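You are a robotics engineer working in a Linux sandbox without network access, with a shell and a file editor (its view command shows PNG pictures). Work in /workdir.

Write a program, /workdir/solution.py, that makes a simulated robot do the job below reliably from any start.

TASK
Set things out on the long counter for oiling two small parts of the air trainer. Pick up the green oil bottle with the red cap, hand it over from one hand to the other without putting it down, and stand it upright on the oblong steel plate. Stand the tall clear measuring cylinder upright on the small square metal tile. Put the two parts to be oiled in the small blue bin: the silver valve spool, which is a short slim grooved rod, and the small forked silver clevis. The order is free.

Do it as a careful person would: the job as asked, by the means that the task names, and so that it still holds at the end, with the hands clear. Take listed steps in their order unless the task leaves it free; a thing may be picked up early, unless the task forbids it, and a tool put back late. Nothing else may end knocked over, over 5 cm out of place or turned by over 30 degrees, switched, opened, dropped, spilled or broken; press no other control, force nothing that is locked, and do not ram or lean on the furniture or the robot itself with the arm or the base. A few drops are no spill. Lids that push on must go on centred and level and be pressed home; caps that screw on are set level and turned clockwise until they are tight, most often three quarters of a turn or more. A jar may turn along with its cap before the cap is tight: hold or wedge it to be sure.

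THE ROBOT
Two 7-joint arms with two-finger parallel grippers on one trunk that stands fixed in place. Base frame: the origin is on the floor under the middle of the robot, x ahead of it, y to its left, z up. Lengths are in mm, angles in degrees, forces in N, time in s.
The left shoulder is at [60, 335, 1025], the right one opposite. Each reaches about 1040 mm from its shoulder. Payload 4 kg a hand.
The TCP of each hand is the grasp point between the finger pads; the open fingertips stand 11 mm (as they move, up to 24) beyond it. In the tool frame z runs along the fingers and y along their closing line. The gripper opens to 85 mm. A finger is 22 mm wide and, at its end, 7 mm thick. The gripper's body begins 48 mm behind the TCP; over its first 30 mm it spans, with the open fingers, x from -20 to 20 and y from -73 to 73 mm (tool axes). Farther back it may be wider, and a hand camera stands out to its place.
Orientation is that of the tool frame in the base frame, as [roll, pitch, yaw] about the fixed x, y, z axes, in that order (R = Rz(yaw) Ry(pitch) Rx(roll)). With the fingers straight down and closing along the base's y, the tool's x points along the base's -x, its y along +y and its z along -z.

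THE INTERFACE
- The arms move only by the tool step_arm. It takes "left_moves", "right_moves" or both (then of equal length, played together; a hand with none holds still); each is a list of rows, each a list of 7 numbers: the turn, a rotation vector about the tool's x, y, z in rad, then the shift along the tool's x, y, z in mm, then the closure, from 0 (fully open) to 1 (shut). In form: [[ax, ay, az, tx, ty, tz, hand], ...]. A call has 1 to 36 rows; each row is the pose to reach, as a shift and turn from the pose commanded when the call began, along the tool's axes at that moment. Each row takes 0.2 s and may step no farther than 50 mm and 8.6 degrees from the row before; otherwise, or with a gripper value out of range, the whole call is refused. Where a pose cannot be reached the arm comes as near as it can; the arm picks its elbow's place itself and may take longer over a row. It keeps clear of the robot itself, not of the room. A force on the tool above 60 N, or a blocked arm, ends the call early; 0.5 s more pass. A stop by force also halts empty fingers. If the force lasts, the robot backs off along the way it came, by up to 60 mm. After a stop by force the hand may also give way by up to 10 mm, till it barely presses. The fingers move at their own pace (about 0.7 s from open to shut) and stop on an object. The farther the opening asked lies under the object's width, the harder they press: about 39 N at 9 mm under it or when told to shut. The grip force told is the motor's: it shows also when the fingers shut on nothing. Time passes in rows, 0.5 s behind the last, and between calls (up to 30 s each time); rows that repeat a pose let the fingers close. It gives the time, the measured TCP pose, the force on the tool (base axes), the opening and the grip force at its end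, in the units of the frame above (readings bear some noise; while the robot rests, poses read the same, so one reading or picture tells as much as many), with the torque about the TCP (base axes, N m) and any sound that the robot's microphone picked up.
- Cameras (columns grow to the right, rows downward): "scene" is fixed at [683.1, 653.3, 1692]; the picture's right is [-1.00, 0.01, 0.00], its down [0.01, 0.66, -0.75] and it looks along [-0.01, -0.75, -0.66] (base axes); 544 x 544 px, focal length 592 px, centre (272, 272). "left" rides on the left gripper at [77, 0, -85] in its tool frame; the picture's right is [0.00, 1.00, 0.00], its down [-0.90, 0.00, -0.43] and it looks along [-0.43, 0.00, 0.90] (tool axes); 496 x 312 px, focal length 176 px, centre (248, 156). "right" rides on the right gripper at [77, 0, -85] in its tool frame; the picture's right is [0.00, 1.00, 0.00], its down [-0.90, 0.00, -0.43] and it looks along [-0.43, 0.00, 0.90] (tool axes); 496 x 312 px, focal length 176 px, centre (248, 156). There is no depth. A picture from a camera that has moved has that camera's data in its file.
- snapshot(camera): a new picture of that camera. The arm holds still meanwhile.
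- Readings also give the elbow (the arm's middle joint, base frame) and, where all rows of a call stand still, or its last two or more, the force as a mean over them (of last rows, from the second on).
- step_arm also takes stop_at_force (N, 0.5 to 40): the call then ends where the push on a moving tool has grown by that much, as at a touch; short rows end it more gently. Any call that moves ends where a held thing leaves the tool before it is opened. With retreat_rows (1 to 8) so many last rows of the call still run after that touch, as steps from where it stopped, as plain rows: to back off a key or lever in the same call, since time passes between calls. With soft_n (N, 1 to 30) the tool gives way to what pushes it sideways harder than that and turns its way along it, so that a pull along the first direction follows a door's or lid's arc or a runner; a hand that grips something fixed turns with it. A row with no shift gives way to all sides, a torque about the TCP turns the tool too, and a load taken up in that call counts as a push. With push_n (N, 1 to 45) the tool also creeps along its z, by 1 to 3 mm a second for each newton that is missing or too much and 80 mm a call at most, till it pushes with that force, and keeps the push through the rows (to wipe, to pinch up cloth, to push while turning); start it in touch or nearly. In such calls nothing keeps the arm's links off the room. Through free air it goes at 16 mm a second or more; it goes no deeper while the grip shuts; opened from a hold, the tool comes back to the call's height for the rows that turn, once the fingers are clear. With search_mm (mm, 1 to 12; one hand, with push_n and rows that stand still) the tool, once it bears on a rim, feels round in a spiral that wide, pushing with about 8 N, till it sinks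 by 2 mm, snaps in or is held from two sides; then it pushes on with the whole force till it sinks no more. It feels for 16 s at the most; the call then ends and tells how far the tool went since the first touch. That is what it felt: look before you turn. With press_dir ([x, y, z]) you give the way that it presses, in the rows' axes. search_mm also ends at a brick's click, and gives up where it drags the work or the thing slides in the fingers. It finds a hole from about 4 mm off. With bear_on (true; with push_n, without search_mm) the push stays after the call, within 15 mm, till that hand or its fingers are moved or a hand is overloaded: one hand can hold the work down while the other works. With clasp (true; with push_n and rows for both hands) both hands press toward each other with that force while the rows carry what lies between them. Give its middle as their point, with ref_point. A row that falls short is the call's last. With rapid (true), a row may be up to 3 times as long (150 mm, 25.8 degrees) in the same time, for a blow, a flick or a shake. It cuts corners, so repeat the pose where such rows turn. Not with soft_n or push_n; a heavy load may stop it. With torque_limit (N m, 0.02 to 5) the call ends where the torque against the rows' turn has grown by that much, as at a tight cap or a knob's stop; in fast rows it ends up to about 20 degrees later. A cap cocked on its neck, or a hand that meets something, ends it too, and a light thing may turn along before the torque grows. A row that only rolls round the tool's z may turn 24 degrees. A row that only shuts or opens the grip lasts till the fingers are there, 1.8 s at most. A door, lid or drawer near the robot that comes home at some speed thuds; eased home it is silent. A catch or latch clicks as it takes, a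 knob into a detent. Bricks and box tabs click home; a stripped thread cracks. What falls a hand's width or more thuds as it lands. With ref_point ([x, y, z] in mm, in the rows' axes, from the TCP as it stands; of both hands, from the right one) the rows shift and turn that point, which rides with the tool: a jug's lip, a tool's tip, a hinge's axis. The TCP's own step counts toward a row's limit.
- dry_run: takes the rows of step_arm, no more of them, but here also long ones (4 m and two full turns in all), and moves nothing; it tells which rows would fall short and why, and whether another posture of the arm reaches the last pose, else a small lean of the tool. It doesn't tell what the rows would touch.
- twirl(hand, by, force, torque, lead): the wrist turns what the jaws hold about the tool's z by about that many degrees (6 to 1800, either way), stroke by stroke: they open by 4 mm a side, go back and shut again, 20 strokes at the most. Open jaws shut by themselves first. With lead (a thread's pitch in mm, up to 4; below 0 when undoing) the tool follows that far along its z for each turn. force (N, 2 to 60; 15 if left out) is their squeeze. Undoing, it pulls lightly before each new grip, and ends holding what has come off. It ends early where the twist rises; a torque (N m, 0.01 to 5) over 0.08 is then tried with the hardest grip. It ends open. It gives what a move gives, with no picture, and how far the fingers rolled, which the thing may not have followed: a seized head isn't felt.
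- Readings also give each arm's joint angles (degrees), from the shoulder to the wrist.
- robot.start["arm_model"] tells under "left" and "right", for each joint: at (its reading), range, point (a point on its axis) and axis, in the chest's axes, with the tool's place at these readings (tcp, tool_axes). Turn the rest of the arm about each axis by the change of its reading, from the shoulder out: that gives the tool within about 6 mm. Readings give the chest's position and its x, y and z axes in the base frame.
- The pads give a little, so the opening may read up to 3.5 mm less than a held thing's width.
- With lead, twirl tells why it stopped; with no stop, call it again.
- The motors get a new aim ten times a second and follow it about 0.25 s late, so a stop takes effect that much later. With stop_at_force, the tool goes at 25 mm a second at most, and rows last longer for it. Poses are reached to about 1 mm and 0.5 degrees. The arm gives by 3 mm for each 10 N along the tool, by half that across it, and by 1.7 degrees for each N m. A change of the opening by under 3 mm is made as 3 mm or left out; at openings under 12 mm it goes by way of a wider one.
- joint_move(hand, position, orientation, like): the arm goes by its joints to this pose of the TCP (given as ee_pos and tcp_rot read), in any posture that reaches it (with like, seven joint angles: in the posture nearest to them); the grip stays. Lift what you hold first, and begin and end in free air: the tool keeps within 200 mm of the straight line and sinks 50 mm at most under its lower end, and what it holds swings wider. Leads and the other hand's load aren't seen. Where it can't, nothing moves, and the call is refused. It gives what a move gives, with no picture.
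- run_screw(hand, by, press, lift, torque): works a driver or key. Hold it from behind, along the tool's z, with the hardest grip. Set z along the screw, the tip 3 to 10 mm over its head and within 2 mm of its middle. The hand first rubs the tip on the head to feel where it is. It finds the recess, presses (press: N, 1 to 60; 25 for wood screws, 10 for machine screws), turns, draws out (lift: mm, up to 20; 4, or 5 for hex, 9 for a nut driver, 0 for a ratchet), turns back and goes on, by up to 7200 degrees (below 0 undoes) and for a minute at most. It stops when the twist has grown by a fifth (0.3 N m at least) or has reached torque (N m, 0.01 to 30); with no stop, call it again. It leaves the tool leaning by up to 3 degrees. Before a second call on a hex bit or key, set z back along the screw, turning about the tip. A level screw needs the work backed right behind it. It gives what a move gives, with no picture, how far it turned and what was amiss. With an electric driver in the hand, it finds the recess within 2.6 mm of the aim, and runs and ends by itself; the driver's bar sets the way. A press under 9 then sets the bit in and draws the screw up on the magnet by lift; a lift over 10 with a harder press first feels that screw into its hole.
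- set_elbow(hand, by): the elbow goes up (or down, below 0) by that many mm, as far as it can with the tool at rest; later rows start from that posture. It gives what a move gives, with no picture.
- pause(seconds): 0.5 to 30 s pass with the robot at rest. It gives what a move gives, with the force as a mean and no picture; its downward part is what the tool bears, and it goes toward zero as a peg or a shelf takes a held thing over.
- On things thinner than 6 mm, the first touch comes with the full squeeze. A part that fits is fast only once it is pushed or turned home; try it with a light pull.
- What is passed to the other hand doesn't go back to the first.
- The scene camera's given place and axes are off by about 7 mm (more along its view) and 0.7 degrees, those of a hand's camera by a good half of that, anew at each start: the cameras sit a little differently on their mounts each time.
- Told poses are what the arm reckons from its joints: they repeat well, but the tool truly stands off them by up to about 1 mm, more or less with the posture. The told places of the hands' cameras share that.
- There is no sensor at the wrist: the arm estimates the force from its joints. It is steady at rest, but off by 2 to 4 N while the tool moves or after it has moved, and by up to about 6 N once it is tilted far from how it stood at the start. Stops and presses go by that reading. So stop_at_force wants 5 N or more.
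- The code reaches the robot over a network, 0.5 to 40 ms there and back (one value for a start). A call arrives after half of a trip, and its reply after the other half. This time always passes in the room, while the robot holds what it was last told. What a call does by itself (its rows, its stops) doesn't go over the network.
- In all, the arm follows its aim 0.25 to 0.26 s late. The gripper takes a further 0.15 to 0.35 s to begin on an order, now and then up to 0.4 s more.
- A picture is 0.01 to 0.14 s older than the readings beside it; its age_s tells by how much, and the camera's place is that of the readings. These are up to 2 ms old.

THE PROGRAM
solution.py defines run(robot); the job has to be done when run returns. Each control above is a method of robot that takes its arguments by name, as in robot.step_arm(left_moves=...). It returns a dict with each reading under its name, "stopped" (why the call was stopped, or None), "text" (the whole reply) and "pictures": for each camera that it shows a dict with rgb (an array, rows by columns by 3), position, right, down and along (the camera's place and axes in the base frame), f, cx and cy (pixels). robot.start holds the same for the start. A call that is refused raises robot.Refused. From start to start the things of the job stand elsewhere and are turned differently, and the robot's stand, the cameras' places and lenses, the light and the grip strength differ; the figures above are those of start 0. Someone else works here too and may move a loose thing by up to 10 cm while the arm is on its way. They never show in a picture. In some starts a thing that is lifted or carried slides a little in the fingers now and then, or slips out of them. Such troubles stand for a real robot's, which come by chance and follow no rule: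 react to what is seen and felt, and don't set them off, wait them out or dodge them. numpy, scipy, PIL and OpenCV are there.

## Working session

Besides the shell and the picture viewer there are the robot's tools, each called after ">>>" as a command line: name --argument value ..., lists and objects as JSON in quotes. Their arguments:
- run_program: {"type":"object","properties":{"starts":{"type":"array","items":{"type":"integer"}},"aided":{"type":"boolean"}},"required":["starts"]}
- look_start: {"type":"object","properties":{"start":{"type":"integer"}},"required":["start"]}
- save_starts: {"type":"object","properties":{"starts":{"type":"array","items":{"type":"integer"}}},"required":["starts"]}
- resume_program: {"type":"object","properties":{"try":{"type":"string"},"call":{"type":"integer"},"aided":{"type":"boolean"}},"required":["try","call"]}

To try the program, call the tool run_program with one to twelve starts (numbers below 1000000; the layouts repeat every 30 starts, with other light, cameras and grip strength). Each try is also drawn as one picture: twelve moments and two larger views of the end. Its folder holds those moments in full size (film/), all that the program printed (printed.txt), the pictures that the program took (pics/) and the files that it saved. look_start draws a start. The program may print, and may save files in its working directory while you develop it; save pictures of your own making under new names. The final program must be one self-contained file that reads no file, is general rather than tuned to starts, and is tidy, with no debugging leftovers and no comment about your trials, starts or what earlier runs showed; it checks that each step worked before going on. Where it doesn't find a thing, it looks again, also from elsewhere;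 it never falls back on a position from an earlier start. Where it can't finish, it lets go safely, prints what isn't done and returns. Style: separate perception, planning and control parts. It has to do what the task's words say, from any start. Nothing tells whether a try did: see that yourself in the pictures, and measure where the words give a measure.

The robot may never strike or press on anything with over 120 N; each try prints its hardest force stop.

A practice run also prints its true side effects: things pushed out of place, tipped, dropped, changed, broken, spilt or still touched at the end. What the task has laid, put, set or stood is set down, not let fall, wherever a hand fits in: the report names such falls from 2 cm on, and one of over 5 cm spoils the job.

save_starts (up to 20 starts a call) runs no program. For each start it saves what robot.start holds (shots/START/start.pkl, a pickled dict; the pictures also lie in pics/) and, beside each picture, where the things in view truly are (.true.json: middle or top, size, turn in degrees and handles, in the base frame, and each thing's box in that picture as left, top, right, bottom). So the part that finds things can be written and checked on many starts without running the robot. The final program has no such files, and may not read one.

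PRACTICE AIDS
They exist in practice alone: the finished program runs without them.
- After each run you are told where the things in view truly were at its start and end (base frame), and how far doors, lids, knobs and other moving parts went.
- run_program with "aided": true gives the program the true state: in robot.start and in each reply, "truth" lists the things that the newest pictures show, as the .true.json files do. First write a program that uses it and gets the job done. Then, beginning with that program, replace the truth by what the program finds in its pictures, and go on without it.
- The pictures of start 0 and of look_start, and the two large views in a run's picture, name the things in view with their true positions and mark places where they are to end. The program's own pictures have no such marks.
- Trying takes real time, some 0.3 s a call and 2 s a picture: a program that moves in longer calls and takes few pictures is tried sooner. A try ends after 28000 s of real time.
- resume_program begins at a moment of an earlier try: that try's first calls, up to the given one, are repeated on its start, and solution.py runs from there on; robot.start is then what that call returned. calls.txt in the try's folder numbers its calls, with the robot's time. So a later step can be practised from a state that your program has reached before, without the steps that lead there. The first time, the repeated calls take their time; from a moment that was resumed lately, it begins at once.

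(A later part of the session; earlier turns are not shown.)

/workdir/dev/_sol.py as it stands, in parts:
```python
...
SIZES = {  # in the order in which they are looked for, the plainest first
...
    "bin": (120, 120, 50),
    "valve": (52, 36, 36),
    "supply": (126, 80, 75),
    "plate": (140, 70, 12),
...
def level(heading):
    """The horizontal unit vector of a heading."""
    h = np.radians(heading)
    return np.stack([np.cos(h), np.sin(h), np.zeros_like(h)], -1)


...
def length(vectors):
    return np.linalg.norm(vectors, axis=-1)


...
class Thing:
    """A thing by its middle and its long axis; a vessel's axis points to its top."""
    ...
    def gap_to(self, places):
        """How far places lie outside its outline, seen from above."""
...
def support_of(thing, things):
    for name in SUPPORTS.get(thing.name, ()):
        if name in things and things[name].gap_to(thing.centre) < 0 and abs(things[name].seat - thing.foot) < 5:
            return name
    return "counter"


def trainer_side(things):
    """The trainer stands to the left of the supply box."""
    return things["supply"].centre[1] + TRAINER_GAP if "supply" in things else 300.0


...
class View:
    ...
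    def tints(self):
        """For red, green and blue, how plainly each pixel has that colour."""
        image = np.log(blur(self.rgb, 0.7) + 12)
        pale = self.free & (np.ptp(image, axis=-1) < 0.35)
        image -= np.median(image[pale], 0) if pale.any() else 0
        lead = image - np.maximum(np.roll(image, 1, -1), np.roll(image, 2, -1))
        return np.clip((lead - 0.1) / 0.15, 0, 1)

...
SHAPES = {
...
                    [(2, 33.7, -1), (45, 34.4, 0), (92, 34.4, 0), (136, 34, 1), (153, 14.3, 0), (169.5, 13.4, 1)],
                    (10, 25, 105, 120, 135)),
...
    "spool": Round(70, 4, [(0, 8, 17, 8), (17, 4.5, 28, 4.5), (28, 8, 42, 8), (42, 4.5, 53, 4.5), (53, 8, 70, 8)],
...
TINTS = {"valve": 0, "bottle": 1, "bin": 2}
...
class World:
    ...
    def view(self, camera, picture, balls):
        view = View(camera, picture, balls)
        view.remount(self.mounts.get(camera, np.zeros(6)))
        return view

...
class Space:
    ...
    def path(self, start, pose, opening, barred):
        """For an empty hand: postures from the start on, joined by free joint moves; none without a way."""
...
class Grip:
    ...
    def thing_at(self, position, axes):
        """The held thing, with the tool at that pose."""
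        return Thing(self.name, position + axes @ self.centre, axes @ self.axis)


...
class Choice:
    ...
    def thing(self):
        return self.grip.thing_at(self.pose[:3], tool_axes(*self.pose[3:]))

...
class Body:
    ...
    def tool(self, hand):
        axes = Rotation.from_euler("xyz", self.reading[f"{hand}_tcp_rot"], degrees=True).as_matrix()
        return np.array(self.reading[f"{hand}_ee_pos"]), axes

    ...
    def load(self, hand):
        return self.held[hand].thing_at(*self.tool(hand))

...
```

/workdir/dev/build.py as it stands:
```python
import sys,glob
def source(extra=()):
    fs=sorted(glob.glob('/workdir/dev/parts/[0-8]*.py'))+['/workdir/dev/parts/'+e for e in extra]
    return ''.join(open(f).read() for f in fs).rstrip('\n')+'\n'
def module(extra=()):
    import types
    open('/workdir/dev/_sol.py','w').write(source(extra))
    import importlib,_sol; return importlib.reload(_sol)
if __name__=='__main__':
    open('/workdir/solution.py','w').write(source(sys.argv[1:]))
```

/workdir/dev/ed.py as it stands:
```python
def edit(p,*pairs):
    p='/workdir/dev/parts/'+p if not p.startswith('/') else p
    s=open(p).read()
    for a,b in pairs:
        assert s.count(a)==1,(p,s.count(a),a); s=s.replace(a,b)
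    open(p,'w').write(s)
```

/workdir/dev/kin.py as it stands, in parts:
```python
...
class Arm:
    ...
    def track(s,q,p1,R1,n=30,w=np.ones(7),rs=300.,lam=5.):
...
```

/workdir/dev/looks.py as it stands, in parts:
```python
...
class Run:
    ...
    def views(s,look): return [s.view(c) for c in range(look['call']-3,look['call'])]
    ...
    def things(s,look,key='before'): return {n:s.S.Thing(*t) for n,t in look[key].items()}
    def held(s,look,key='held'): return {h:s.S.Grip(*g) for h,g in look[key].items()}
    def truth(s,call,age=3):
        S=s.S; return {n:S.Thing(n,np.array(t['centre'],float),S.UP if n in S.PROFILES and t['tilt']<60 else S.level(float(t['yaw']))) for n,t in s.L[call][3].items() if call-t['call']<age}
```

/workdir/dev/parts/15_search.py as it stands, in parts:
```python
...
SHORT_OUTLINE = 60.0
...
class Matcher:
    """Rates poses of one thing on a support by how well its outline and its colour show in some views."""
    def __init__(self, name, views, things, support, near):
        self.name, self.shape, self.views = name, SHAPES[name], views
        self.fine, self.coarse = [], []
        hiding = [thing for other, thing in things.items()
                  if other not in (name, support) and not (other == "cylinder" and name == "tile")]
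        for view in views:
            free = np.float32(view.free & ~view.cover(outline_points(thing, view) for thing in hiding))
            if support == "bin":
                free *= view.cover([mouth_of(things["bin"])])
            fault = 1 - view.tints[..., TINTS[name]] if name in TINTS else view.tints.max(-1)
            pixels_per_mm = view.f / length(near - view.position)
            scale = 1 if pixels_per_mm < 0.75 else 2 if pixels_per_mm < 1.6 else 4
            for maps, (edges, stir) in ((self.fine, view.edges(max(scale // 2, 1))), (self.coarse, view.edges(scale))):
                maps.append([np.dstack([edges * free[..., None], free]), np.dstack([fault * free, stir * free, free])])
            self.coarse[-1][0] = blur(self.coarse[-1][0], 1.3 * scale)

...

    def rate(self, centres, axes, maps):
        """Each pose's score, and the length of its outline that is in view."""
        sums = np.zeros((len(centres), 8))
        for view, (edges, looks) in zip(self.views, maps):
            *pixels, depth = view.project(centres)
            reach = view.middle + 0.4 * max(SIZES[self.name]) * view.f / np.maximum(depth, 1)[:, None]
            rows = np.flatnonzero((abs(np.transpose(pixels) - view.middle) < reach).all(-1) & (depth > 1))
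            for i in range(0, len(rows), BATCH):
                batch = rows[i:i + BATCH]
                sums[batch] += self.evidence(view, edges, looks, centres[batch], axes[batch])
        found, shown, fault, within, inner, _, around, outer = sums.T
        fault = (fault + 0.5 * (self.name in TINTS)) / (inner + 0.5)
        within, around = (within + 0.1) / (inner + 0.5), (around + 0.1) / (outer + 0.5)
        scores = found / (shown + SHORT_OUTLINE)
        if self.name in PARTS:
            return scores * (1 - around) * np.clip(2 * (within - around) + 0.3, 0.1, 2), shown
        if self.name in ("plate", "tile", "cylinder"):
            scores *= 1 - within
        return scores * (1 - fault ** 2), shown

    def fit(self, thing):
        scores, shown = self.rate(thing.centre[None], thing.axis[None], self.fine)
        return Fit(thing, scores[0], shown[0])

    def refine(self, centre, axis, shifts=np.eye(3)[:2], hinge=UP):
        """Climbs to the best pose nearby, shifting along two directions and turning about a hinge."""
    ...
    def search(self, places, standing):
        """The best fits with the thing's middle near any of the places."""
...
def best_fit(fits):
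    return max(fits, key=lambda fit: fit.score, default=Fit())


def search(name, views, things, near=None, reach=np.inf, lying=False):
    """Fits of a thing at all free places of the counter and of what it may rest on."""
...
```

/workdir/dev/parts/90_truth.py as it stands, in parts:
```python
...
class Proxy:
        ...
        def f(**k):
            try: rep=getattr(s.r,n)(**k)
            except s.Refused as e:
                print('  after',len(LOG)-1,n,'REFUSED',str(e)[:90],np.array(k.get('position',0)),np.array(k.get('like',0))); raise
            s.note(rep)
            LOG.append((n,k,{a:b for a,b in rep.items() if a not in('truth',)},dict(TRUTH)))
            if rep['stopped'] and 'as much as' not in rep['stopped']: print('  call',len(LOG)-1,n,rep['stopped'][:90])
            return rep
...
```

View /workdir/dev/m0.png

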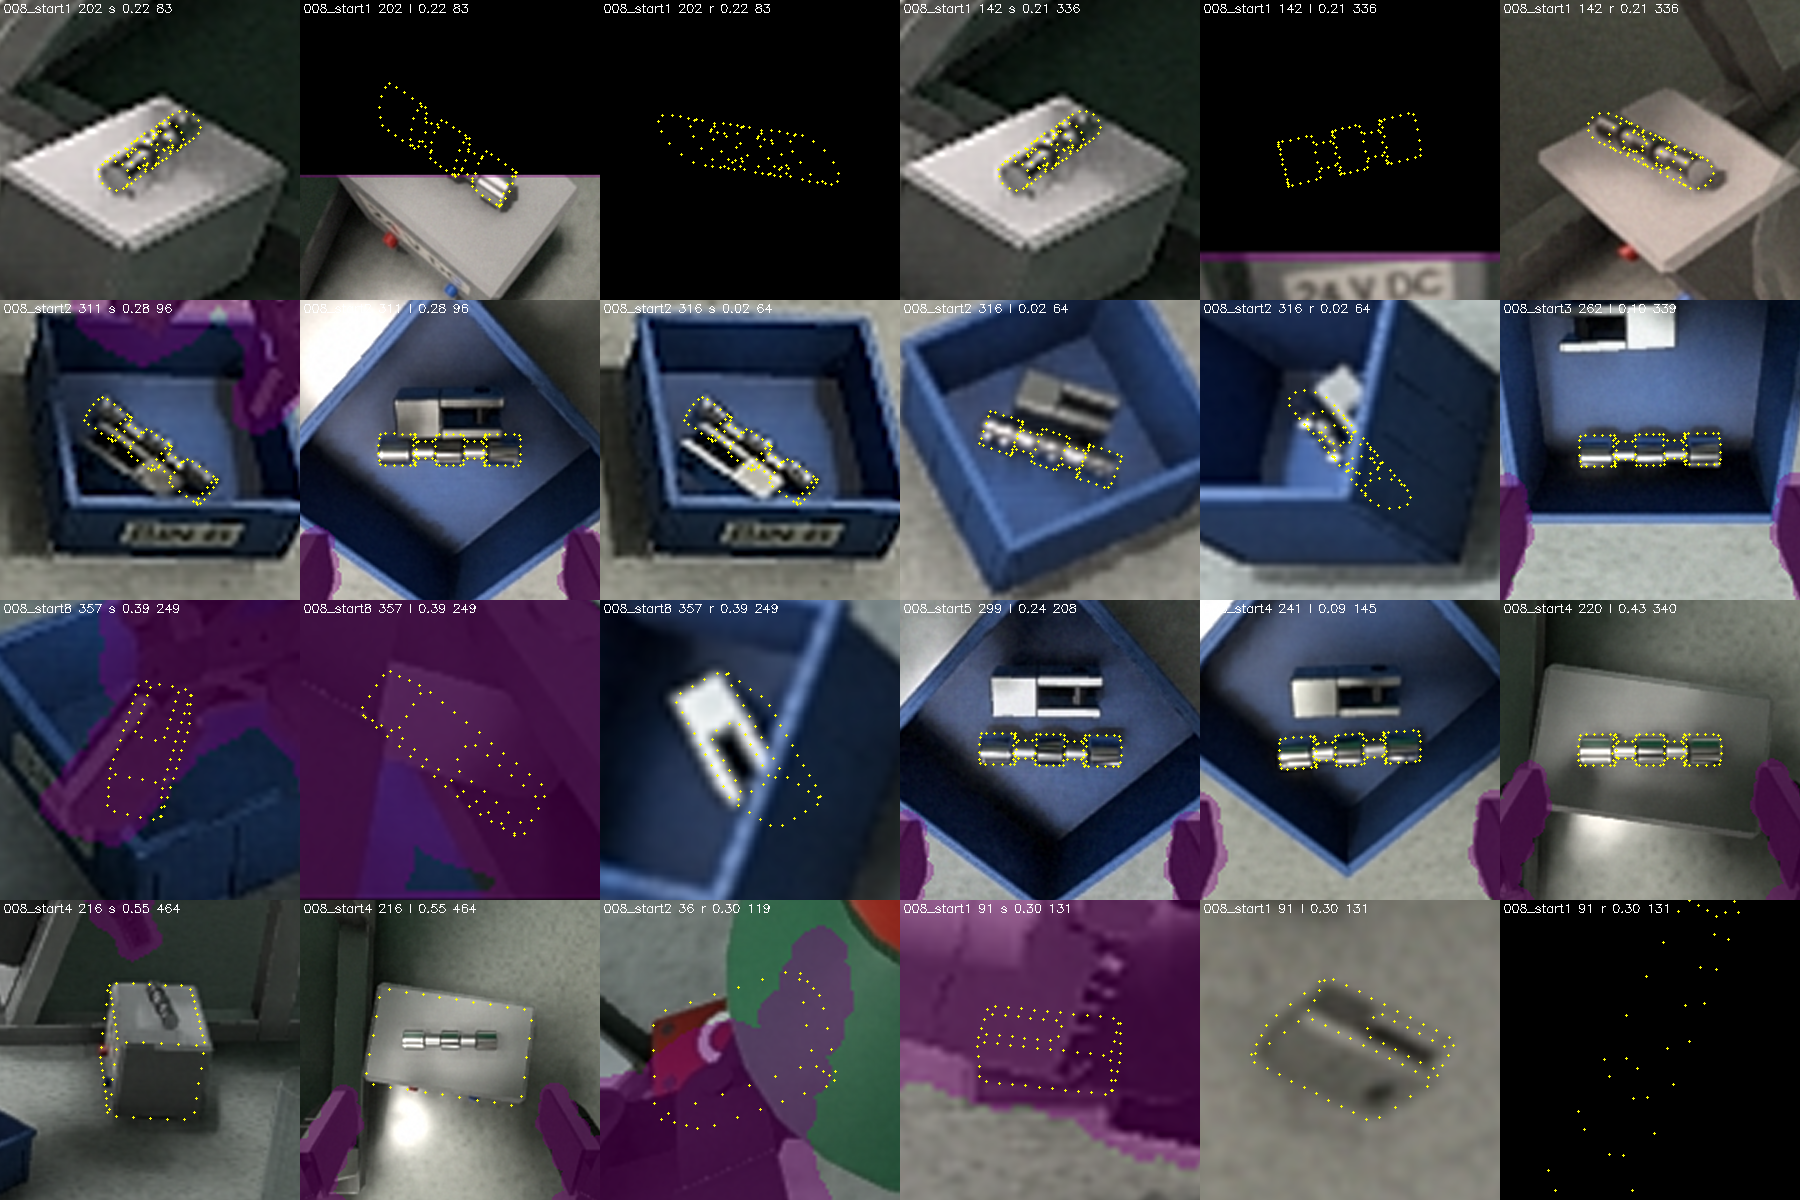

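```bash
cd /workdir/dev; export OMP_NUM_THREADS=1 OPENBLAS_NUM_THREADS=1; python3 - <<'E'
from ed import edit
edit('15_search.py',
('''        self.name, self.shape, self.views = name, SHAPES[name], views
''','''        self.name, self.shape, self.views, self.support = name, SHAPES[name], views, support
'''),
('''            fault = 1 - view.tints[..., TINTS[name]] if name in TINTS else view.tints.max(-1)
''','''            fault = 1 - view.tints[..., TINTS[name]] if name in TINTS else view.tints.max(-1)
'''),
('''    def rate(self, centres, axes, maps):
        """Each pose's score, and the length of its outline that is in view."""
''','''    def cues(self, centres, axes, maps):
        """For each pose: the share of its outline that shows, its length, wrong colour, and stir within and round it."""
'''),
('''        within, around = (within + 0.1) / (inner + 0.5), (around + 0.1) / (outer + 0.5)
        scores = found / (shown + SHORT_OUTLINE)
''','''        within, around = (within + 0.1) / (inner + 0.5), (around + 0.1) / (outer + 0.5)
        return found / (shown + SHORT_OUTLINE), shown, fault, within, around

    def rate(self, centres, axes, maps):
        """Each pose's score, and the length of its outline that is in view."""
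        scores, shown, fault, within, around = self.cues(centres, axes, maps)
        if self.support == "bin":
            return scores * (1 - fault ** 2) * np.clip(2 * within, 0, 1.3), shown
'''))
E
cat > t_track.py <<'E'
import build,looks,sys,glob,os,pickle,numpy as np
S=build.module()
def one(run):
    R=looks.Run(S,run); rng=np.random.default_rng(0); out=[]
    for li,lk in enumerate(R.looks):
        call=lk['call']-1; T=R.truth(call,9999); fresh=R.truth(call,3); V=R.views(lk); held=R.held(lk,'held_after'); names={g.name for g in held.values()}
        B=R.things(R.looks[0]); T['supply']=B['supply']; T['valve']=B['valve']
        loads={g.name:g.thing_at(*R.tool(call,h)) for h,g in held.items()}; things={n:t for n,t in T.items() if n not in names}; others={**things,**loads}
        for n,t in things.items():
            if n not in fresh or (n in S.PROFILES and not t.standing): continue
            sup=S.support_of(t,things); M=S.Matcher(n,V,others,sup,t.centre)
            def rec(f): return (f.score,*[float(x[0]) for x in M.cues(f.thing.centre[None],f.thing.axis[None],M.fine)])
            old=M.fit(t); new=M.refine(t.centre,t.axis)
            r=dict(run=run,call=call,name=n,sup=sup,old=rec(old),new=rec(new),err=S.length(new.thing.centre-t.centre),near=min(S.length(v.position-t.centre) for v in V))
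            p=S.Thing(n,t.centre+6*S.level(rng.uniform(0,360)),t.axis); f=M.refine(p.centre,p.axis); r['nudged']=(M.fit(p).score,f.score,S.length(f.thing.centre-t.centre))
            r['vac']=[]
            for k in range(30):
                c=t.centre+rng.uniform(max(S.SIZES[n][:2])*.8,110)*S.level(rng.uniform(0,360)) if max(S.SIZES[n][:2])<110 else t.centre+rng.uniform(50,100)*S.level(rng.uniform(0,360))
                if sup!='counter' or len(r['vac'])==2: break
                if c[0]>470 and all(o.gap_to(c)>max(S.SIZES[n][:2])/2 for m,o in things.items() if m!=n) and c[1]<S.trainer_side(things)-50: r['vac'].append(rec(M.refine(c,t.axis)))
            if li%3==0:
                fits=S.search(n,V,others,t.centre,135); ok=[f for f in fits if S.length(f.thing.centre-t.centre)<12]; bad=[f for f in fits if S.length(f.thing.centre-t.centre)>=12]
                r['search']=(S.best_fit(ok).score,S.best_fit(bad).score,S.best_fit(bad).thing.centre-t.centre if bad else None)
            out.append(r)
    return out
if __name__=='__main__':
    from multiprocessing import Pool
    runs=[os.path.basename(r) for a in sys.argv[1:] for r in sorted(glob.glob('/workdir/runs/'+a))]
    with Pool(2) as p: D=sum(p.map(one,runs,1),[])
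    pickle.dump(D,open('/tmp/track.pkl','wb'))
E
cat > t_track2.py <<'E'
import pickle,numpy as np
np.set_printoptions(precision=2,suppress=True,linewidth=200)
D=pickle.load(open('/tmp/track.pkl','rb'))
def q(x,ps): return np.percentile(x,ps) if len(x) else '-'
for key in sorted({(r['name'],r['sup']) for r in D}):
    A=[r for r in D if (r['name'],r['sup'])==key]; print('==',key,len(A))
    for lo,hi in ((50,150),(150,400),(400,1e9)):
        B=[r for r in A if lo<r['new'][2]<=hi]; V=[v for r in A for v in r['vac'] if lo<v[2]<=hi]
        if not B: continue
        s=[r['search'] for r in B if 'search' in r]
        print(f' shown>{lo} n{len(B)} true',q([r['new'][0] for r in B],[0,5,50]),'edge',q([r['new'][1] for r in B],[0,5,50]),'within',q([r['new'][4] for r in B],[0,5,50]),'err',q([r['err'] for r in B],[50,95,100]),'| vac',q([v[0] for v in V],[50,95,100]),'edge',q([v[1] for v in V],[50,95]),'within',q([v[4] for v in V],[50,95]),'| false',q([x[1] for x in s],[50,90,100]),'beats',sum(x[1]>x[0] for x in s),'/',len(s))
E
time python3 t_track.py '00[78]*'; python3 t_track2.py
```

```text
== ('bin', 'counter') 391
 shown>150 n12 true [0.51 0.53 0.56] edge [0.52 0.54 0.56] within [0.21 0.21 0.8 ] err [2.24 3.73 3.82] | vac [0.1  0.23 0.23] edge [0.15 0.25] within [0.54 0.8 ] | false [0.41 0.47 0.48] beats 0 / 4
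 shown>400 n379 true [0.54 0.58 0.64] edge [0.54 0.58 0.64] within [0.21 0.24 0.51] err [1.91 3.38 3.92] | vac [0.07 0.22 0.38] edge [0.09 0.25] within [0.38 0.63] | false [0.23 0.38 0.43] beats 16 / 129
== ('bottle', 'counter') 50
 shown>50 n1 true [0.28 0.28 0.28] edge [0.5 0.5 0.5] within [0.51 0.51 0.51] err [0.62 0.62 0.62] | vac [0.   0.06 0.08] edge [0.01 0.14] within [0.19 0.32] | false - beats 0 / 0
 shown>150 n4 true [0.39 0.39 0.4 ] edge [0.58 0.59 0.64] within [0.65 0.66 0.76] err [1.57 2.83 3.04] | vac [-0.    0.04  0.06] edge [0.   0.12] within [0.17 0.69] | false [0.25 0.25 0.25] beats 0 / 2
 shown>400 n42 true [0.13 0.44 0.53] edge [0.23 0.61 0.73] within [0.25 0.38 0.6 ] err [0.73 2.56 6.54] | vac [0.   0.03 0.1 ] edge [0.02 0.1 ] within [0.23 0.48] | false [0.11 0.21 0.23] beats 0 / 17
== ('bottle', 'plate') 216
 shown>50 n2 true [0.21 0.22 0.3 ] edge [0.46 0.46 0.49] within [0.47 0.48 0.54] err [1.36 2.1  2.19] | vac - edge - within - | false - beats 0 / 0
 shown>150 n33 true [0.41 0.42 0.43] edge [0.58 0.63 0.71] within [0.57 0.59 0.7 ] err [2.22 2.69 2.9 ] | vac - edge - within - | false [0.28 0.33 0.34] beats 0 / 11
 shown>400 n174 true [0.2  0.24 0.51] edge [0.33 0.47 0.69] within [0.16 0.4  0.53] err [0.53 3.16 6.1 ] | vac - edge - within - | false [0.25 0.28 0.31] beats 7 / 59
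== ('clevis', 'bin') 93
 shown>50 n19 true [0.27 0.3  0.41] edge [0.28 0.3  0.34] within [0.84 0.84 0.89] err [0.8  2.18 2.4 ] | vac - edge - within - | false [0.18 0.26 0.31] beats 0 / 7
 shown>150 n64 true [0.46 0.49 0.61] edge [0.38 0.39 0.48] within [0.77 0.82 0.9 ] err [1.51 2.12 2.28] | vac - edge - within - | false [0.3  0.43 0.49] beats 0 / 21
 shown>400 n10 true [0.76 0.77 0.8 ] edge [0.6  0.6  0.62] within [0.88 0.88 0.91] err [0.73 1.48 1.62] | vac - edge - within - | false [0.43 0.49 0.51] beats 0 / 3
== ('clevis', 'counter') 293
 shown>50 n44 true [0.12 0.14 0.27] edge [0.14 0.16 0.29] within [0.72 0.74 0.86] err [2.08 6.34 8.12] | vac [0.02 0.07 0.18] edge [0.07 0.14] within [0.14 0.54] | false [0.15 0.27 0.28] beats 3 / 12
 shown>150 n215 true [0.15 0.22 0.34] edge [0.28 0.3  0.35] within [0.71 0.77 0.85] err [1.18 3.02 5.58] | vac [0.02 0.06 0.16] edge [0.06 0.12] within [0.11 0.42] | false [0.13 0.23 0.36] beats 1 / 79
 shown>400 n31 true [0.31 0.35 0.53] edge [0.36 0.39 0.5 ] within [0.68 0.74 0.83] err [1.18 2.26 2.4 ] | vac [0.02 0.05 0.07] edge [0.07 0.14] within [0.12 0.36] | false [0.22 0.26 0.29] beats 0 / 7
== ('cylinder', 'counter') 238
 shown>50 n15 true [0.1  0.14 0.25] edge [0.13 0.15 0.28] within [0.06 0.06 0.1 ] err [1.63 5.03 6.02] | vac [0.06 0.19 0.21] edge [0.07 0.22] within [0.14 0.43] | false [0.17 0.22 0.24] beats 0 / 6
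 shown>150 n99 true [0.2  0.23 0.32] edge [0.21 0.25 0.34] within [0.04 0.04 0.07] err [1.62 4.01 4.65] | vac [0.07 0.19 0.35] edge [0.08 0.23] within [0.12 0.27] | false [0.17 0.35 0.46] beats 0 / 31
 shown>400 n111 true [0.18 0.25 0.34] edge [0.2  0.27 0.38] within [0.04 0.04 0.06] err [1.07 3.08 5.14] | vac [0.06 0.15 0.25] edge [0.07 0.17] within [0.12 0.21] | false [0.15 0.26 0.34] beats 0 / 41
== ('cylinder', 'tile') 120
 shown>50 n8 true [0.26 0.27 0.28] edge [0.39 0.4  0.41] within [0.31 0.32 0.33] err [5.59 5.59 5.59] | vac - edge - within - | false [0.26 0.26 0.26] beats 0 / 3
 shown>150 n93 true [0.14 0.15 0.29] edge [0.18 0.2  0.33] within [0.04 0.05 0.13] err [2.18 3.47 4.16] | vac - edge - within - | false [0.2  0.35 0.39] beats 0 / 32
 shown>400 n19 true [0.21 0.24 0.37] edge [0.26 0.26 0.42] within [0.06 0.06 0.09] err [0.88 2.99 3.24] | vac - edge - within - | false [0.18 0.27 0.3 ] beats 0 / 4
== ('plate', 'counter') 409
 shown>50 n31 true [0.17 0.22 0.38] edge [0.25 0.3  0.43] within [0.08 0.1  0.12] err [ 3.3   6.49 10.92] | vac [0.1  0.13 0.13] edge [0.12 0.15] within [0.13 0.18] | false [0.26 0.31 0.33] beats 8 / 8
 shown>150 n229 true [0.19 0.38 0.47] edge [0.27 0.48 0.57] within [0.04 0.07 0.16] err [ 1.91  4.   10.31] | vac [0.14 0.25 0.31] edge [0.17 0.29] within [0.16 0.34] | false [0.29 0.35 0.4 ] beats 44 / 79
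 shown>400 n144 true [0.37 0.43 0.54] edge [0.48 0.55 0.63] within [0.04 0.06 0.16] err [1.62 2.49 4.48] | vac [0.15 0.27 0.37] edge [0.18 0.32] within [0.16 0.33] | false [0.32 0.39 0.47] beats 19 / 50
== ('spool', 'bin') 17
 shown>50 n5 true [0.07 0.07 0.07] edge [0.07 0.07 0.08] within [0.82 0.83 0.86] err [2.74 8.59 9.94] | vac - edge - within - | false [0.11 0.12 0.12] beats 2 / 2
 shown>150 n8 true [0.02 0.02 0.16] edge [0.04 0.04 0.14] within [0.74 0.76 0.92] err [ 5.39 13.78 14.27] | vac - edge - within - | false [0.17 0.17 0.17] beats 1 / 1
 shown>400 n2 true [0.25 0.25 0.28] edge [0.2  0.2  0.22] within [0.92 0.92 0.93] err [0.45 0.51 0.52] | vac - edge - within - | false [0.19 0.19 0.19] beats 0 / 1
== ('spool', 'supply') 367
 shown>50 n105 true [0.06 0.06 0.15] edge [0.13 0.14 0.19] within [0.79 0.85 0.88] err [1.6  5.61 5.61] | vac - edge - within - | false [0.11 0.13 0.14] beats 13 / 38
 shown>150 n231 true [0.07 0.15 0.43] edge [0.14 0.15 0.28] within [0.56 0.58 0.85] err [1.18 6.67 6.7 ] | vac - edge - within - | false [0.14 0.2  0.26] beats 13 / 79
 shown>400 n27 true [0.17 0.19 0.36] edge [0.16 0.19 0.26] within [0.59 0.64 0.87] err [1.   3.73 4.92] | vac - edge - within - | false [0.14 0.19 0.2 ] beats 0 / 8
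== ('supply', 'counter') 170
 shown>50 n1 true [0.34 0.34 0.34] edge [0.34 0.34 0.34] within [0.44 0.44 0.44] err [3.58 3.58 3.58] | vac [0.12 0.29 0.31] edge [0.12 0.29] within [0.11 0.29] | false [0.29 0.29 0.29] beats 0 / 1
 shown>150 n69 true [0.24 0.24 0.46] edge [0.24 0.24 0.46] within [0.04 0.05 0.3 ] err [ 1.25  6.92 11.69] | vac [0.14 0.31 0.33] edge [0.14 0.31] within [0.23 0.65] | false [0.33 0.41 0.42] beats 3 / 23
 shown>400 n93 true [0.32 0.35 0.47] edge [0.32 0.35 0.47] within [0.02 0.04 0.21] err [1.   6.28 7.07] | vac [0.15 0.23 0.3 ] edge [0.15 0.23] within [0.2  0.48] | false [0.33 0.41 0.5 ] beats 3 / 29
== ('tile', 'counter') 409
 shown>50 n62 true [0.26 0.3  0.51] edge [0.3  0.56 0.65] within [0.14 0.14 0.29] err [1.18 2.01 5.66] | vac [0.09 0.21 0.25] edge [0.1  0.25] within [0.14 0.26] | false [0.19 0.24 0.27] beats 3 / 22
 shown>150 n272 true [0.26 0.28 0.44] edge [0.29 0.4  0.57] within [0.04 0.05 0.15] err [1.31 2.63 6.21] | vac [0.08 0.16 0.24] edge [0.09 0.18] within [0.11 0.22] | false [0.19 0.24 0.32] beats 30 / 95
 shown>400 n74 true [0.29 0.39 0.54] edge [0.33 0.48 0.63] within [0.06 0.07 0.15] err [0.88 1.89 2.5 ] | vac [0.08 0.16 0.21] edge [0.09 0.18] within [0.11 0.19] | false [0.19 0.29 0.31] beats 6 / 22
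== ('valve', 'counter') 215
 shown>50 n70 true [0.21 0.3  0.35] edge [0.22 0.3  0.36] within [0.77 0.81 0.89] err [4.22 8.67 8.78] | vac [-0.    0.09  0.27] edge [0.01 0.13] within [0.14 0.69] | false [0.25 0.38 0.38] beats 1 / 26
 shown>150 n120 true [0.32 0.33 0.41] edge [0.33 0.35 0.42] within [0.79 0.81 0.91] err [1.8  6.06 8.01] | vac [0.   0.08 0.17] edge [0.01 0.15] within [0.13 0.62] | false [0.22 0.32 0.4 ] beats 0 / 35
 shown>400 n24 true [0.38 0.38 0.44] edge [0.4  0.41 0.45] within [0.85 0.87 0.94] err [3.02 3.86 5.16] | vac [0.   0.07 0.17] edge [0.07 0.15] within [0.13 0.51] | false [0.18 0.25 0.26] beats 0 / 9
real	5m43.374s
user	9m41.004s
sys	0m2.604s
```

```bash
cd /workdir/dev; ls; wc -l parts/*; cat parts/00_head.py
```

```text
_sol.py
base.py
build.py
crops.py
data.py
ed.py
jumps.py
k2.py
kin.py
kin2.py
looks.py
m0.png
m1.png
montage.py
ortho.py
parts
show.py
slides.py
t_cal.py
t_find.py
t_follow.py
t_plan.py
t_profile.py
t_track.py
t_track2.py
t_v.py
truth.py
  174 parts/00_head.py
  260 parts/10_perception.py
  169 parts/15_search.py
   84 parts/17_world.py
  796 parts/20_planning.py
  448 parts/30_control.py
   61 parts/90_truth.py
 1992 total
"""Sets out the oil bottle, the measuring cylinder, the valve spool and the clevis.

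Lengths are in mm and angles in degrees, in the base frame. A hand's pose is
[x, y, z, heading, pitch]: the fingers point along the heading, pitched below
the horizontal, and their closing line is level.
"""

from collections import namedtuple
from contextlib import suppress
from dataclasses import dataclass, replace
from functools import cached_property
from itertools import combinations, permutations, product

import cv2
import numpy as np
from scipy.optimize import least_squares
from scipy.sparse.csgraph import dijkstra
from scipy.spatial.transform import Rotation

# --------------------------------------------------------------------------
# The things and the robot
# --------------------------------------------------------------------------

COUNTER = 900.0
WORK_AREA = ((404, 1080), (-780, 440))
TRAINER_FRONT = 580.0
TRAINER_GAP = 92.0
BIN_FLOOR = 3.0
BIN_INSIDE = 52.5
FULL_OPENING = 85.0
HANDS = ("left", "right")
OTHER = {"left": "right", "right": "left"}
UP = np.array([0.0, 0.0, 1.0])

SIZES = {  # in the order in which they are looked for, the plainest first
    "bottle": (68, 68, 170),
    "bin": (120, 120, 50),
    "valve": (52, 36, 36),
    "supply": (126, 80, 75),
    "plate": (140, 70, 12),
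    "tile": (64, 64, 9),
    "clevis": (51, 20, 20),
    "spool": (70, 16, 16),
    "cylinder": (50, 50, 170),
}
PROFILES = {  # (height, radius) of the two vessels
    "bottle": ((0, 34), (136, 34), (153, 14.3), (170, 14.3)),
    "cylinder": ((0, 22.7), (170, 25)),
}
PARTS = ("clevis", "spool")
WEIGHTS = {"bottle": 4.5, "cylinder": 1.5, "clevis": 1.0, "spool": 1.0}
GOALS = {"bottle": "plate", "cylinder": "tile", "clevis": "bin", "spool": "bin"}
SUPPORTS = {name: ("supply", "bin", "plate", "tile") for name in PARTS} | {name: ("plate", "tile") for name in PROFILES}


def level(heading):
    """The horizontal unit vector of a heading."""
    h = np.radians(heading)
    return np.stack([np.cos(h), np.sin(h), np.zeros_like(h)], -1)


def heading_of(vector):
    return np.degrees(np.arctan2(vector[..., 1], vector[..., 0]))


def wrap(angle, period=360.0):
    return (angle + period / 2) % period - period / 2


def length(vectors):
    return np.linalg.norm(vectors, axis=-1)


def unit(vectors):
    return vectors / np.maximum(length(vectors), 1e-9)[..., None]


def grid(*ranges):
    return np.stack(np.meshgrid(*ranges, indexing="ij"), -1)


def turn_about(axis, degrees):
    k = np.cross(np.eye(3), axis)
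    angle = np.radians(degrees)[..., None, None]
    return np.eye(3) + np.sin(angle) * k + (1 - np.cos(angle)) * (k @ k)


def tool_axes(heading, pitch):
    """The tool's axes as columns, with the camera on the upper side."""
    p = np.radians(pitch)[..., None]
    x = level(heading) * np.sin(p) + UP * np.cos(p)
    z = level(heading) * np.cos(p) - UP * np.sin(p)
    return np.stack([x, np.cross(z, x), z], -1)


def pose_of(position, axes):
    angles = heading_of(axes[..., 1]) + 90, np.degrees(np.arctan2(-axes[..., 2, 2], axes[..., 2, 0]))
    return np.concatenate([position, np.stack([wrap(angles[0]), angles[1]], -1)], -1)


def pose_change(start, goal):
    return np.concatenate([(goal - start)[..., :3], wrap((goal - start)[..., 3:])], -1)


def radius_at(name, height):
    return np.interp(height, *zip(*PROFILES[name]))


@dataclass
class Thing:
    """A thing by its middle and its long axis; a vessel's axis points to its top."""

    name: str
    centre: np.ndarray
    axis: np.ndarray

    @property
    def yaw(self):
        return heading_of(self.axis)

    @property
    def standing(self):
        return self.name in PROFILES and self.axis[2] > 0.7

    @property
    def size(self):
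        size = np.array(SIZES[self.name], float)
        return size[::-1] if self.name in PROFILES and not self.standing else size

    @property
    def foot(self):
        return self.centre[2] - self.size[2] / 2

    @property
    def top(self):
        return self.centre[2] + self.size[2] / 2

    @property
    def seat(self):
        """The height at which other things rest on it or in it."""
        return self.foot + BIN_FLOOR if self.name == "bin" else self.top

    def gap_to(self, places):
        """How far places lie outside its outline, seen from above."""
        offsets = (places - self.centre) @ turn_about(UP, self.yaw)
        if self.standing:
            return length(offsets[..., :2]) - self.size[0] / 2
        outside = abs(offsets[..., :2]) - self.size[:2] / 2
        return length(np.maximum(outside, 0)) + np.minimum(outside.max(-1), 0)


def upright(name, place, surface):
    """A vessel standing at a place on a surface of the given height."""
    return Thing(name, np.array([place[0], place[1], surface + SIZES[name][2] / 2]), UP)


def come_to_rest(thing, surface):
    """A thing as it rests on a surface once it is let go."""
    axis = UP if thing.name in PROFILES else level(thing.yaw)
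    return replace(upright(thing.name, thing.centre, surface), axis=axis)


def support_of(thing, things):
    for name in SUPPORTS.get(thing.name, ()):
        if name in things and things[name].gap_to(thing.centre) < 0 and abs(things[name].seat - thing.foot) < 5:
            return name
    return "counter"


def trainer_side(things):
    """The trainer stands to the left of the supply box."""
    return things["supply"].centre[1] + TRAINER_GAP if "supply" in things else 300.0
```

```bash
cd /workdir/dev; cat parts/10_perception.py
```

```text
# --------------------------------------------------------------------------
# Perception: pictures and the cameras' true places
# --------------------------------------------------------------------------

CAMERAS = ("scene", *HANDS)
MOUNT_SPREAD = np.array([(7, 7, 12, 0.7, 0.7, 0.7)] + [(4, 4, 4, 0.4, 0.4, 0.4)] * 2)
OPPONENT_COLOURS = np.float32([(1, 1, 1), (1.5, 0, -1.5), (-0.75, 1.5, -0.75)]) / 3
MAP_STEP = 2.0
PATCH = 22


def blur(image, sigma):
    return cv2.GaussianBlur(image, (0, 0), sigma)


def sample(image, columns, rows):
    """The image's values at tables of pixels; zero outside it."""
    return cv2.remap(image, np.float32(columns), np.float32(rows), cv2.INTER_LINEAR)


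class View:
    """A picture with its camera and the robot's balls at that time."""

    def __init__(self, camera, picture, balls):
        self.camera = camera
        self.rgb = np.float32(picture["rgb"])
        self.f = float(picture["f"])
        self.middle = np.float32([picture["cx"], picture["cy"]]) - 0.5
        self.told = np.array(picture["position"]), np.array([picture[k] for k in ("right", "down", "along")]).T
        self.position, self.axes = self.told
        self.balls = balls
        self.edge_maps = {}

    def remount(self, error):
        """Corrects the told place by a shift and a turn in the camera's own axes."""
        position, axes = self.told
        self.position = position + axes @ error[:3]
        self.axes = axes @ Rotation.from_rotvec(np.radians(error[3:])).as_matrix()

    def pixels(self, x, y, z):
        """Columns and rows of points in the camera's axes; those behind it fall outside the picture."""
        scale = self.f / np.maximum(z, 1e-3)
        return np.clip(x * scale + self.middle[0], -5000, 5000), np.clip(y * scale + self.middle[1], -5000, 5000)

    def project(self, points):
        """Columns, rows and depths of points in the base frame."""
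        x, y, z = np.moveaxis((points - self.position) @ self.axes, -1, 0)
        return *self.pixels(x, y, z), z

    def on_counter(self, columns, rows):
        rays = np.stack([columns - self.middle[0], rows - self.middle[1], 0 * rows + self.f], -1) @ self.axes.T
        return self.position + rays * (COUNTER - self.position[2]) / rays[..., 2:]

    def cover(self, groups):
        """The pixels that lie within or just round the hull of any group of points."""
        mask = np.zeros(self.rgb.shape[:2], np.uint8)
        for points in groups:
            columns, rows, depth = self.project(points)
            if (depth > 2).sum() > 2:
                corners = np.int32(np.stack([columns, rows], -1)[depth > 2].round())
                cv2.fillConvexPoly(mask, cv2.convexHull(corners), 1)
        return cv2.dilate(mask, cv2.getStructuringElement(cv2.MORPH_ELLIPSE, (7, 7))) > 0

    @cached_property
    def free(self):
        """The pixels that the robot leaves free."""
        rays = self.balls[:, :3] - self.position
        side = unit(np.cross(rays, self.axes[:, 0] + 1e-3))
        rings = level(np.arange(0, 360, 30))[:, :2] @ np.stack([side, np.cross(unit(rays), side)], 1)
        rings = self.balls[:, None, :3] + 1.05 * self.balls[:, None, 3:] * rings
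        ahead = (self.project(rings)[2].min(1) > 2) & (length(rays) > 1.5 * self.balls[:, 3])
        return np.pad(~self.cover(rings[ahead])[2:-2, 2:-2], 2)

    @cached_property
    def tints(self):
        """For red, green and blue, how plainly each pixel has that colour."""
        image = np.log(blur(self.rgb, 0.7) + 12)
        pale = self.free & (np.ptp(image, axis=-1) < 0.35)
        image -= np.median(image[pale], 0) if pale.any() else 0
        lead = image - np.maximum(np.roll(image, 1, -1), np.roll(image, 2, -1))
        return np.clip((lead - 0.1) / 0.15, 0, 1)

    def edges(self, scale):
        """Each pixel's edge as a vector of twice its angle, and how busy it is there from 0 to 1."""
        if scale not in self.edge_maps:
            image = np.log(self.rgb + 20) @ OPPONENT_COLOURS.T
            dy, dx = np.gradient(blur(image, 0.6 * scale) - blur(image, 3.5 * scale), axis=(0, 1))
            some = self.free[::3, ::3] | (self.free.mean() < 0.01)
            noise = np.median((dx * dx + dy * dy)[::3, ::3][some], 0)
            gain = 1 / (noise + 0.2 * noise[0] + 1e-8)
            energy, plus, cross = (dx * dx + dy * dy) @ gain, (dx * dx - dy * dy) @ gain, 2 * dx * dy @ gain
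            usual = np.median(energy[::3, ::3][some]) + 1e-6
            around = 0.4 * energy + 0.8 * blur(energy, 1.5 * scale) + 1.5 * usual
            near = blur(energy, 0.8 * scale)
            self.edge_maps[scale] = np.dstack([plus / around, cross / around]), near / (near + 12 * usual)
        return self.edge_maps[scale]


def grain_map(view, places):
    """The counter's fine grain at a grid of places, and where the view shows it."""
    *pixels, depth = view.project(places)
    grey = sample(np.log(view.rgb.mean(-1) + 8), *pixels)
    shown = (sample(np.float32(view.free), *pixels) > 0.99) & (depth < 3.2 * view.f)
    grain = blur(grey, 0.9) - blur(grey, 3.0)
    usual = np.median(abs(grain[shown])) if shown.any() else 1.0
    return grain * shown * (blur(grain * grain, 2.0) < (4 * usual) ** 2), shown


def grain_matches(first, second, places, reach):
    """Pairs of places at which two maps show the same patch of grain."""
    both = cv2.blur(np.float32(first[1] & second[1]), (2 * PATCH, 2 * PATCH))
    edge = PATCH + reach
    for i, j in product(*(range(edge, count - edge, PATCH + 12) for count in both.shape)):
        if both[i, j] < 0.85:
            continue
        fits = cv2.matchTemplate(second[0][i - edge:i + edge, j - edge:j + edge],
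                                 first[0][i - PATCH:i + PATCH, j - PATCH:j + PATCH], cv2.TM_CCORR_NORMED)
        u, v = np.unravel_index(fits.argmax(), fits.shape)
        if fits[u, v] > 0.35 and 0 < min(u, v) and max(u, v) < 2 * reach:
            lines = fits[u - 1:u + 2, v], fits[u, v - 1:v + 2]
            du, dv = ((c - a) / (4 * b - 2 * a - 2 * c + 1e-9) for a, b, c in lines)
            yield places[i, j], places[i, j] + MAP_STEP * np.array([u + du - reach, v + dv - reach, 0])


def calibrate(views):
    """The errors of the cameras' mounts that make all views agree about the counter's grain."""
    places = grid(*(np.arange(*span, MAP_STEP) for span in WORK_AREA), [COUNTER])[:, :, 0]

    def remount(scaled):
        errors = dict(zip(CAMERAS, scaled.reshape(-1, 6) * MOUNT_SPREAD))
        for view in views:
            view.remount(errors[view.camera])
        return errors

    def misfit(scaled):
        remount(scaled)
        return np.concatenate([scaled] + [(a.on_counter(*p) - b.on_counter(*q)).ravel() for a, p, b, q in pairs])

    scaled = np.zeros(MOUNT_SPREAD.size)
    for reach, tolerance in ((16, 4.0), (4, 1.0)):
        remount(scaled)
        pairs = []
        for (a, first), (b, second) in combinations([(view, grain_map(view, places)) for view in views], 2):
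            found = np.array(list(grain_matches(first, second, places, reach)))
            if len(found):
                pairs.append((a, a.project(found[:, 0])[:2], b, b.project(found[:, 1])[:2]))
        scaled = least_squares(misfit, scaled, loss="cauchy", f_scale=tolerance).x
    return remount(scaled)


# --------------------------------------------------------------------------
# Perception: the things' outlines
# --------------------------------------------------------------------------

HALO = 14.0


def halo_round(long, wide):
    """Points a little way off a rectangle."""
    ring = level(np.arange(0, 360, 22.5))
    return (ring / abs(ring).max(-1, keepdims=True) * (long / 2, wide / 2, 0) + HALO * ring).T


def square(half):
    corners = half * np.array([(1, 1), (-1, 1), (-1, -1), (1, -1)])
    return list(zip(corners, np.roll(corners, 1, 0)))


class Block:
    """The edges of a box that lies level, with more lines (from, to) on its top."""

    faces_the_eye = False

    def __init__(self, size, spacing, lines=()):
        half = np.array(size) / 2
        edges = [(np.array([*a, half[2]]), np.array([*b, half[2]]), UP, UP) for a, b in lines]
        for (i, j, k), s, t in product(((0, 1, 2), (1, 2, 0), (2, 0, 1)), (-1, 1), (-1, 1)):
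            along, first, second = np.eye(3)[[i, j, k]] * np.array([[1], [s], [t]])
            if size[i] > 15:
                edges.append((half * (first + second - along), half * (first + second + along), first, second))
        marks = []
        for a, b, first, second in edges:
            count = max(2, round(length(b - a) / spacing))
            marks += [(a + (b - a) * (n + 0.5) / count, (b - a) / count, first, second) for n in range(count)]
        self.points, self.steps, *self.faces = np.float32(marks).transpose(1, 2, 0)
        self.core = (grid(np.linspace(-0.7, 0.7, 4), (-0.6, 0.6), [0.6]).reshape(-1, 3) * half).T
        self.halo = halo_round(*size[:2])

    def outline(self, eyes):
        """For eyes in the shape's axes: points on its edges, their steps along them, and which are seen."""
        first, second = (eyes @ face > (self.points * face).sum(0) for face in self.faces)
        return self.points, self.steps, first | second


class Round:
    """The edges of a turned shape: sides (height, radius, height, radius), rings (height, radius, facing)."""

    faces_the_eye = True

    def __init__(self, height, spacing, sides, rings, core):
        marks = []
        for (h0, r0, h1, r1), side in product(sides, (-1, 1)):
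            count = max(2, round(np.hypot(h1 - h0, r1 - r0) / spacing))
            marks += [(h0 + (h1 - h0) * share - height / 2, r0 + (r1 - r0) * share,
                       (h1 - h0) / count, (r1 - r0) / count, side) for share in (np.arange(count) + 0.5) / count]
        self.sides = np.float32(marks).T
        marks = []
        for h, r, facing in rings:
            count = max(12, round(2 * np.pi * r / spacing))
            marks += [(h - height / 2, r, 2 * np.pi * (n + 0.5) / count, 2 * np.pi * r / count, facing)
                      for n in range(count)]
        self.rings = np.float32(marks).T
        self.core = np.outer((1, 0, 0), np.array(core) - height / 2)
        self.halo = halo_round(height, 2 * rings[0][1])

    def outline(self, eyes):
        """For eyes in the shape's axes: points on its edges, their steps along them, and which are seen."""
        rise, distance = eyes[:, :1], eyes[:, 2:] + 1e-3
        h, r, dh, dr, side = self.sides
        c = np.clip((r + dr / dh * (rise - h)) / distance, -1, 1)
        s = side * np.sqrt(1 - c * c)
        sides = h, r * s, r * c, dh, dr * s, dr * c, abs(c) < 1
        h, r, angle, step, facing = self.rings
        c, s = np.cos(angle), np.sin(angle)
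        rings = h, r * s, r * c, 0 * h, step * c, -step * s, (distance * c > r) | (facing * (rise - h) > 0)
        marks = np.concatenate([np.stack(np.broadcast_arrays(*part), 1) for part in (sides, rings)], 2)
        return marks[:, :3], marks[:, 3:6], marks[:, 6] > 0


SHAPES = {
    "bottle": Round(170, 10, [(3, 34, 136, 34), (136, 34, 152, 15.5), (153, 14.3, 169, 14.3)],
                    [(2, 33.7, -1), (45, 34.4, 0), (92, 34.4, 0), (136, 34, 1), (153, 14.3, 0), (169.5, 13.4, 1)],
                    (10, 25, 105, 120, 135)),
    "cylinder": Round(170, 7, [(3, 22.8, 170, 24.8)], [(1.5, 23, 1), (170.3, 24.7, 1)], range(25, 150, 20)),
    "spool": Round(70, 4, [(0, 8, 17, 8), (17, 4.5, 28, 4.5), (28, 8, 42, 8), (42, 4.5, 53, 4.5), (53, 8, 70, 8)],
                   [(0, 8, -1), (17, 8, 1), (28, 8, -1), (42, 8, 1), (53, 8, -1), (70, 8, 1)], range(4, 70, 9)),
    "clevis": Block((50, 20, 20), 5, [((-4, -5.5), (25, -5.5)), ((-4, 5.5), (25, 5.5)), ((-4, -5.5), (-4, 5.5))]),
    "plate": Block((140, 70, 12), 12),
    "tile": Block((62, 62, 9), 6),
    "bin": Block((117, 117, 50), 16, square(BIN_INSIDE)),
    "supply": Block((122, 76, 75), 14),
    "valve": Block((52, 36, 36), 9),
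}
TINTS = {"valve": 0, "bottle": 1, "bin": 2}
PERIODS = {"bottle": 360, "cylinder": 360, "clevis": 360, "tile": 90, "bin": 90}


def frames_of(shape, centres, axes, view):
    """A shape's axes (as columns) at each pose; a round one turns its z toward the camera."""
    across = unit(np.cross(view.position - centres if shape.faces_the_eye else UP, axes))
    return np.stack([axes, across, np.cross(axes, across)], -1)


def outline_points(thing, view):
    shape = SHAPES[thing.name]
    frame = frames_of(shape, thing.centre, thing.axis, view)
    points = shape.outline(((view.position - thing.centre) @ frame)[None])[0]
    return thing.centre + (frame @ points.reshape(3, -1)).T
```

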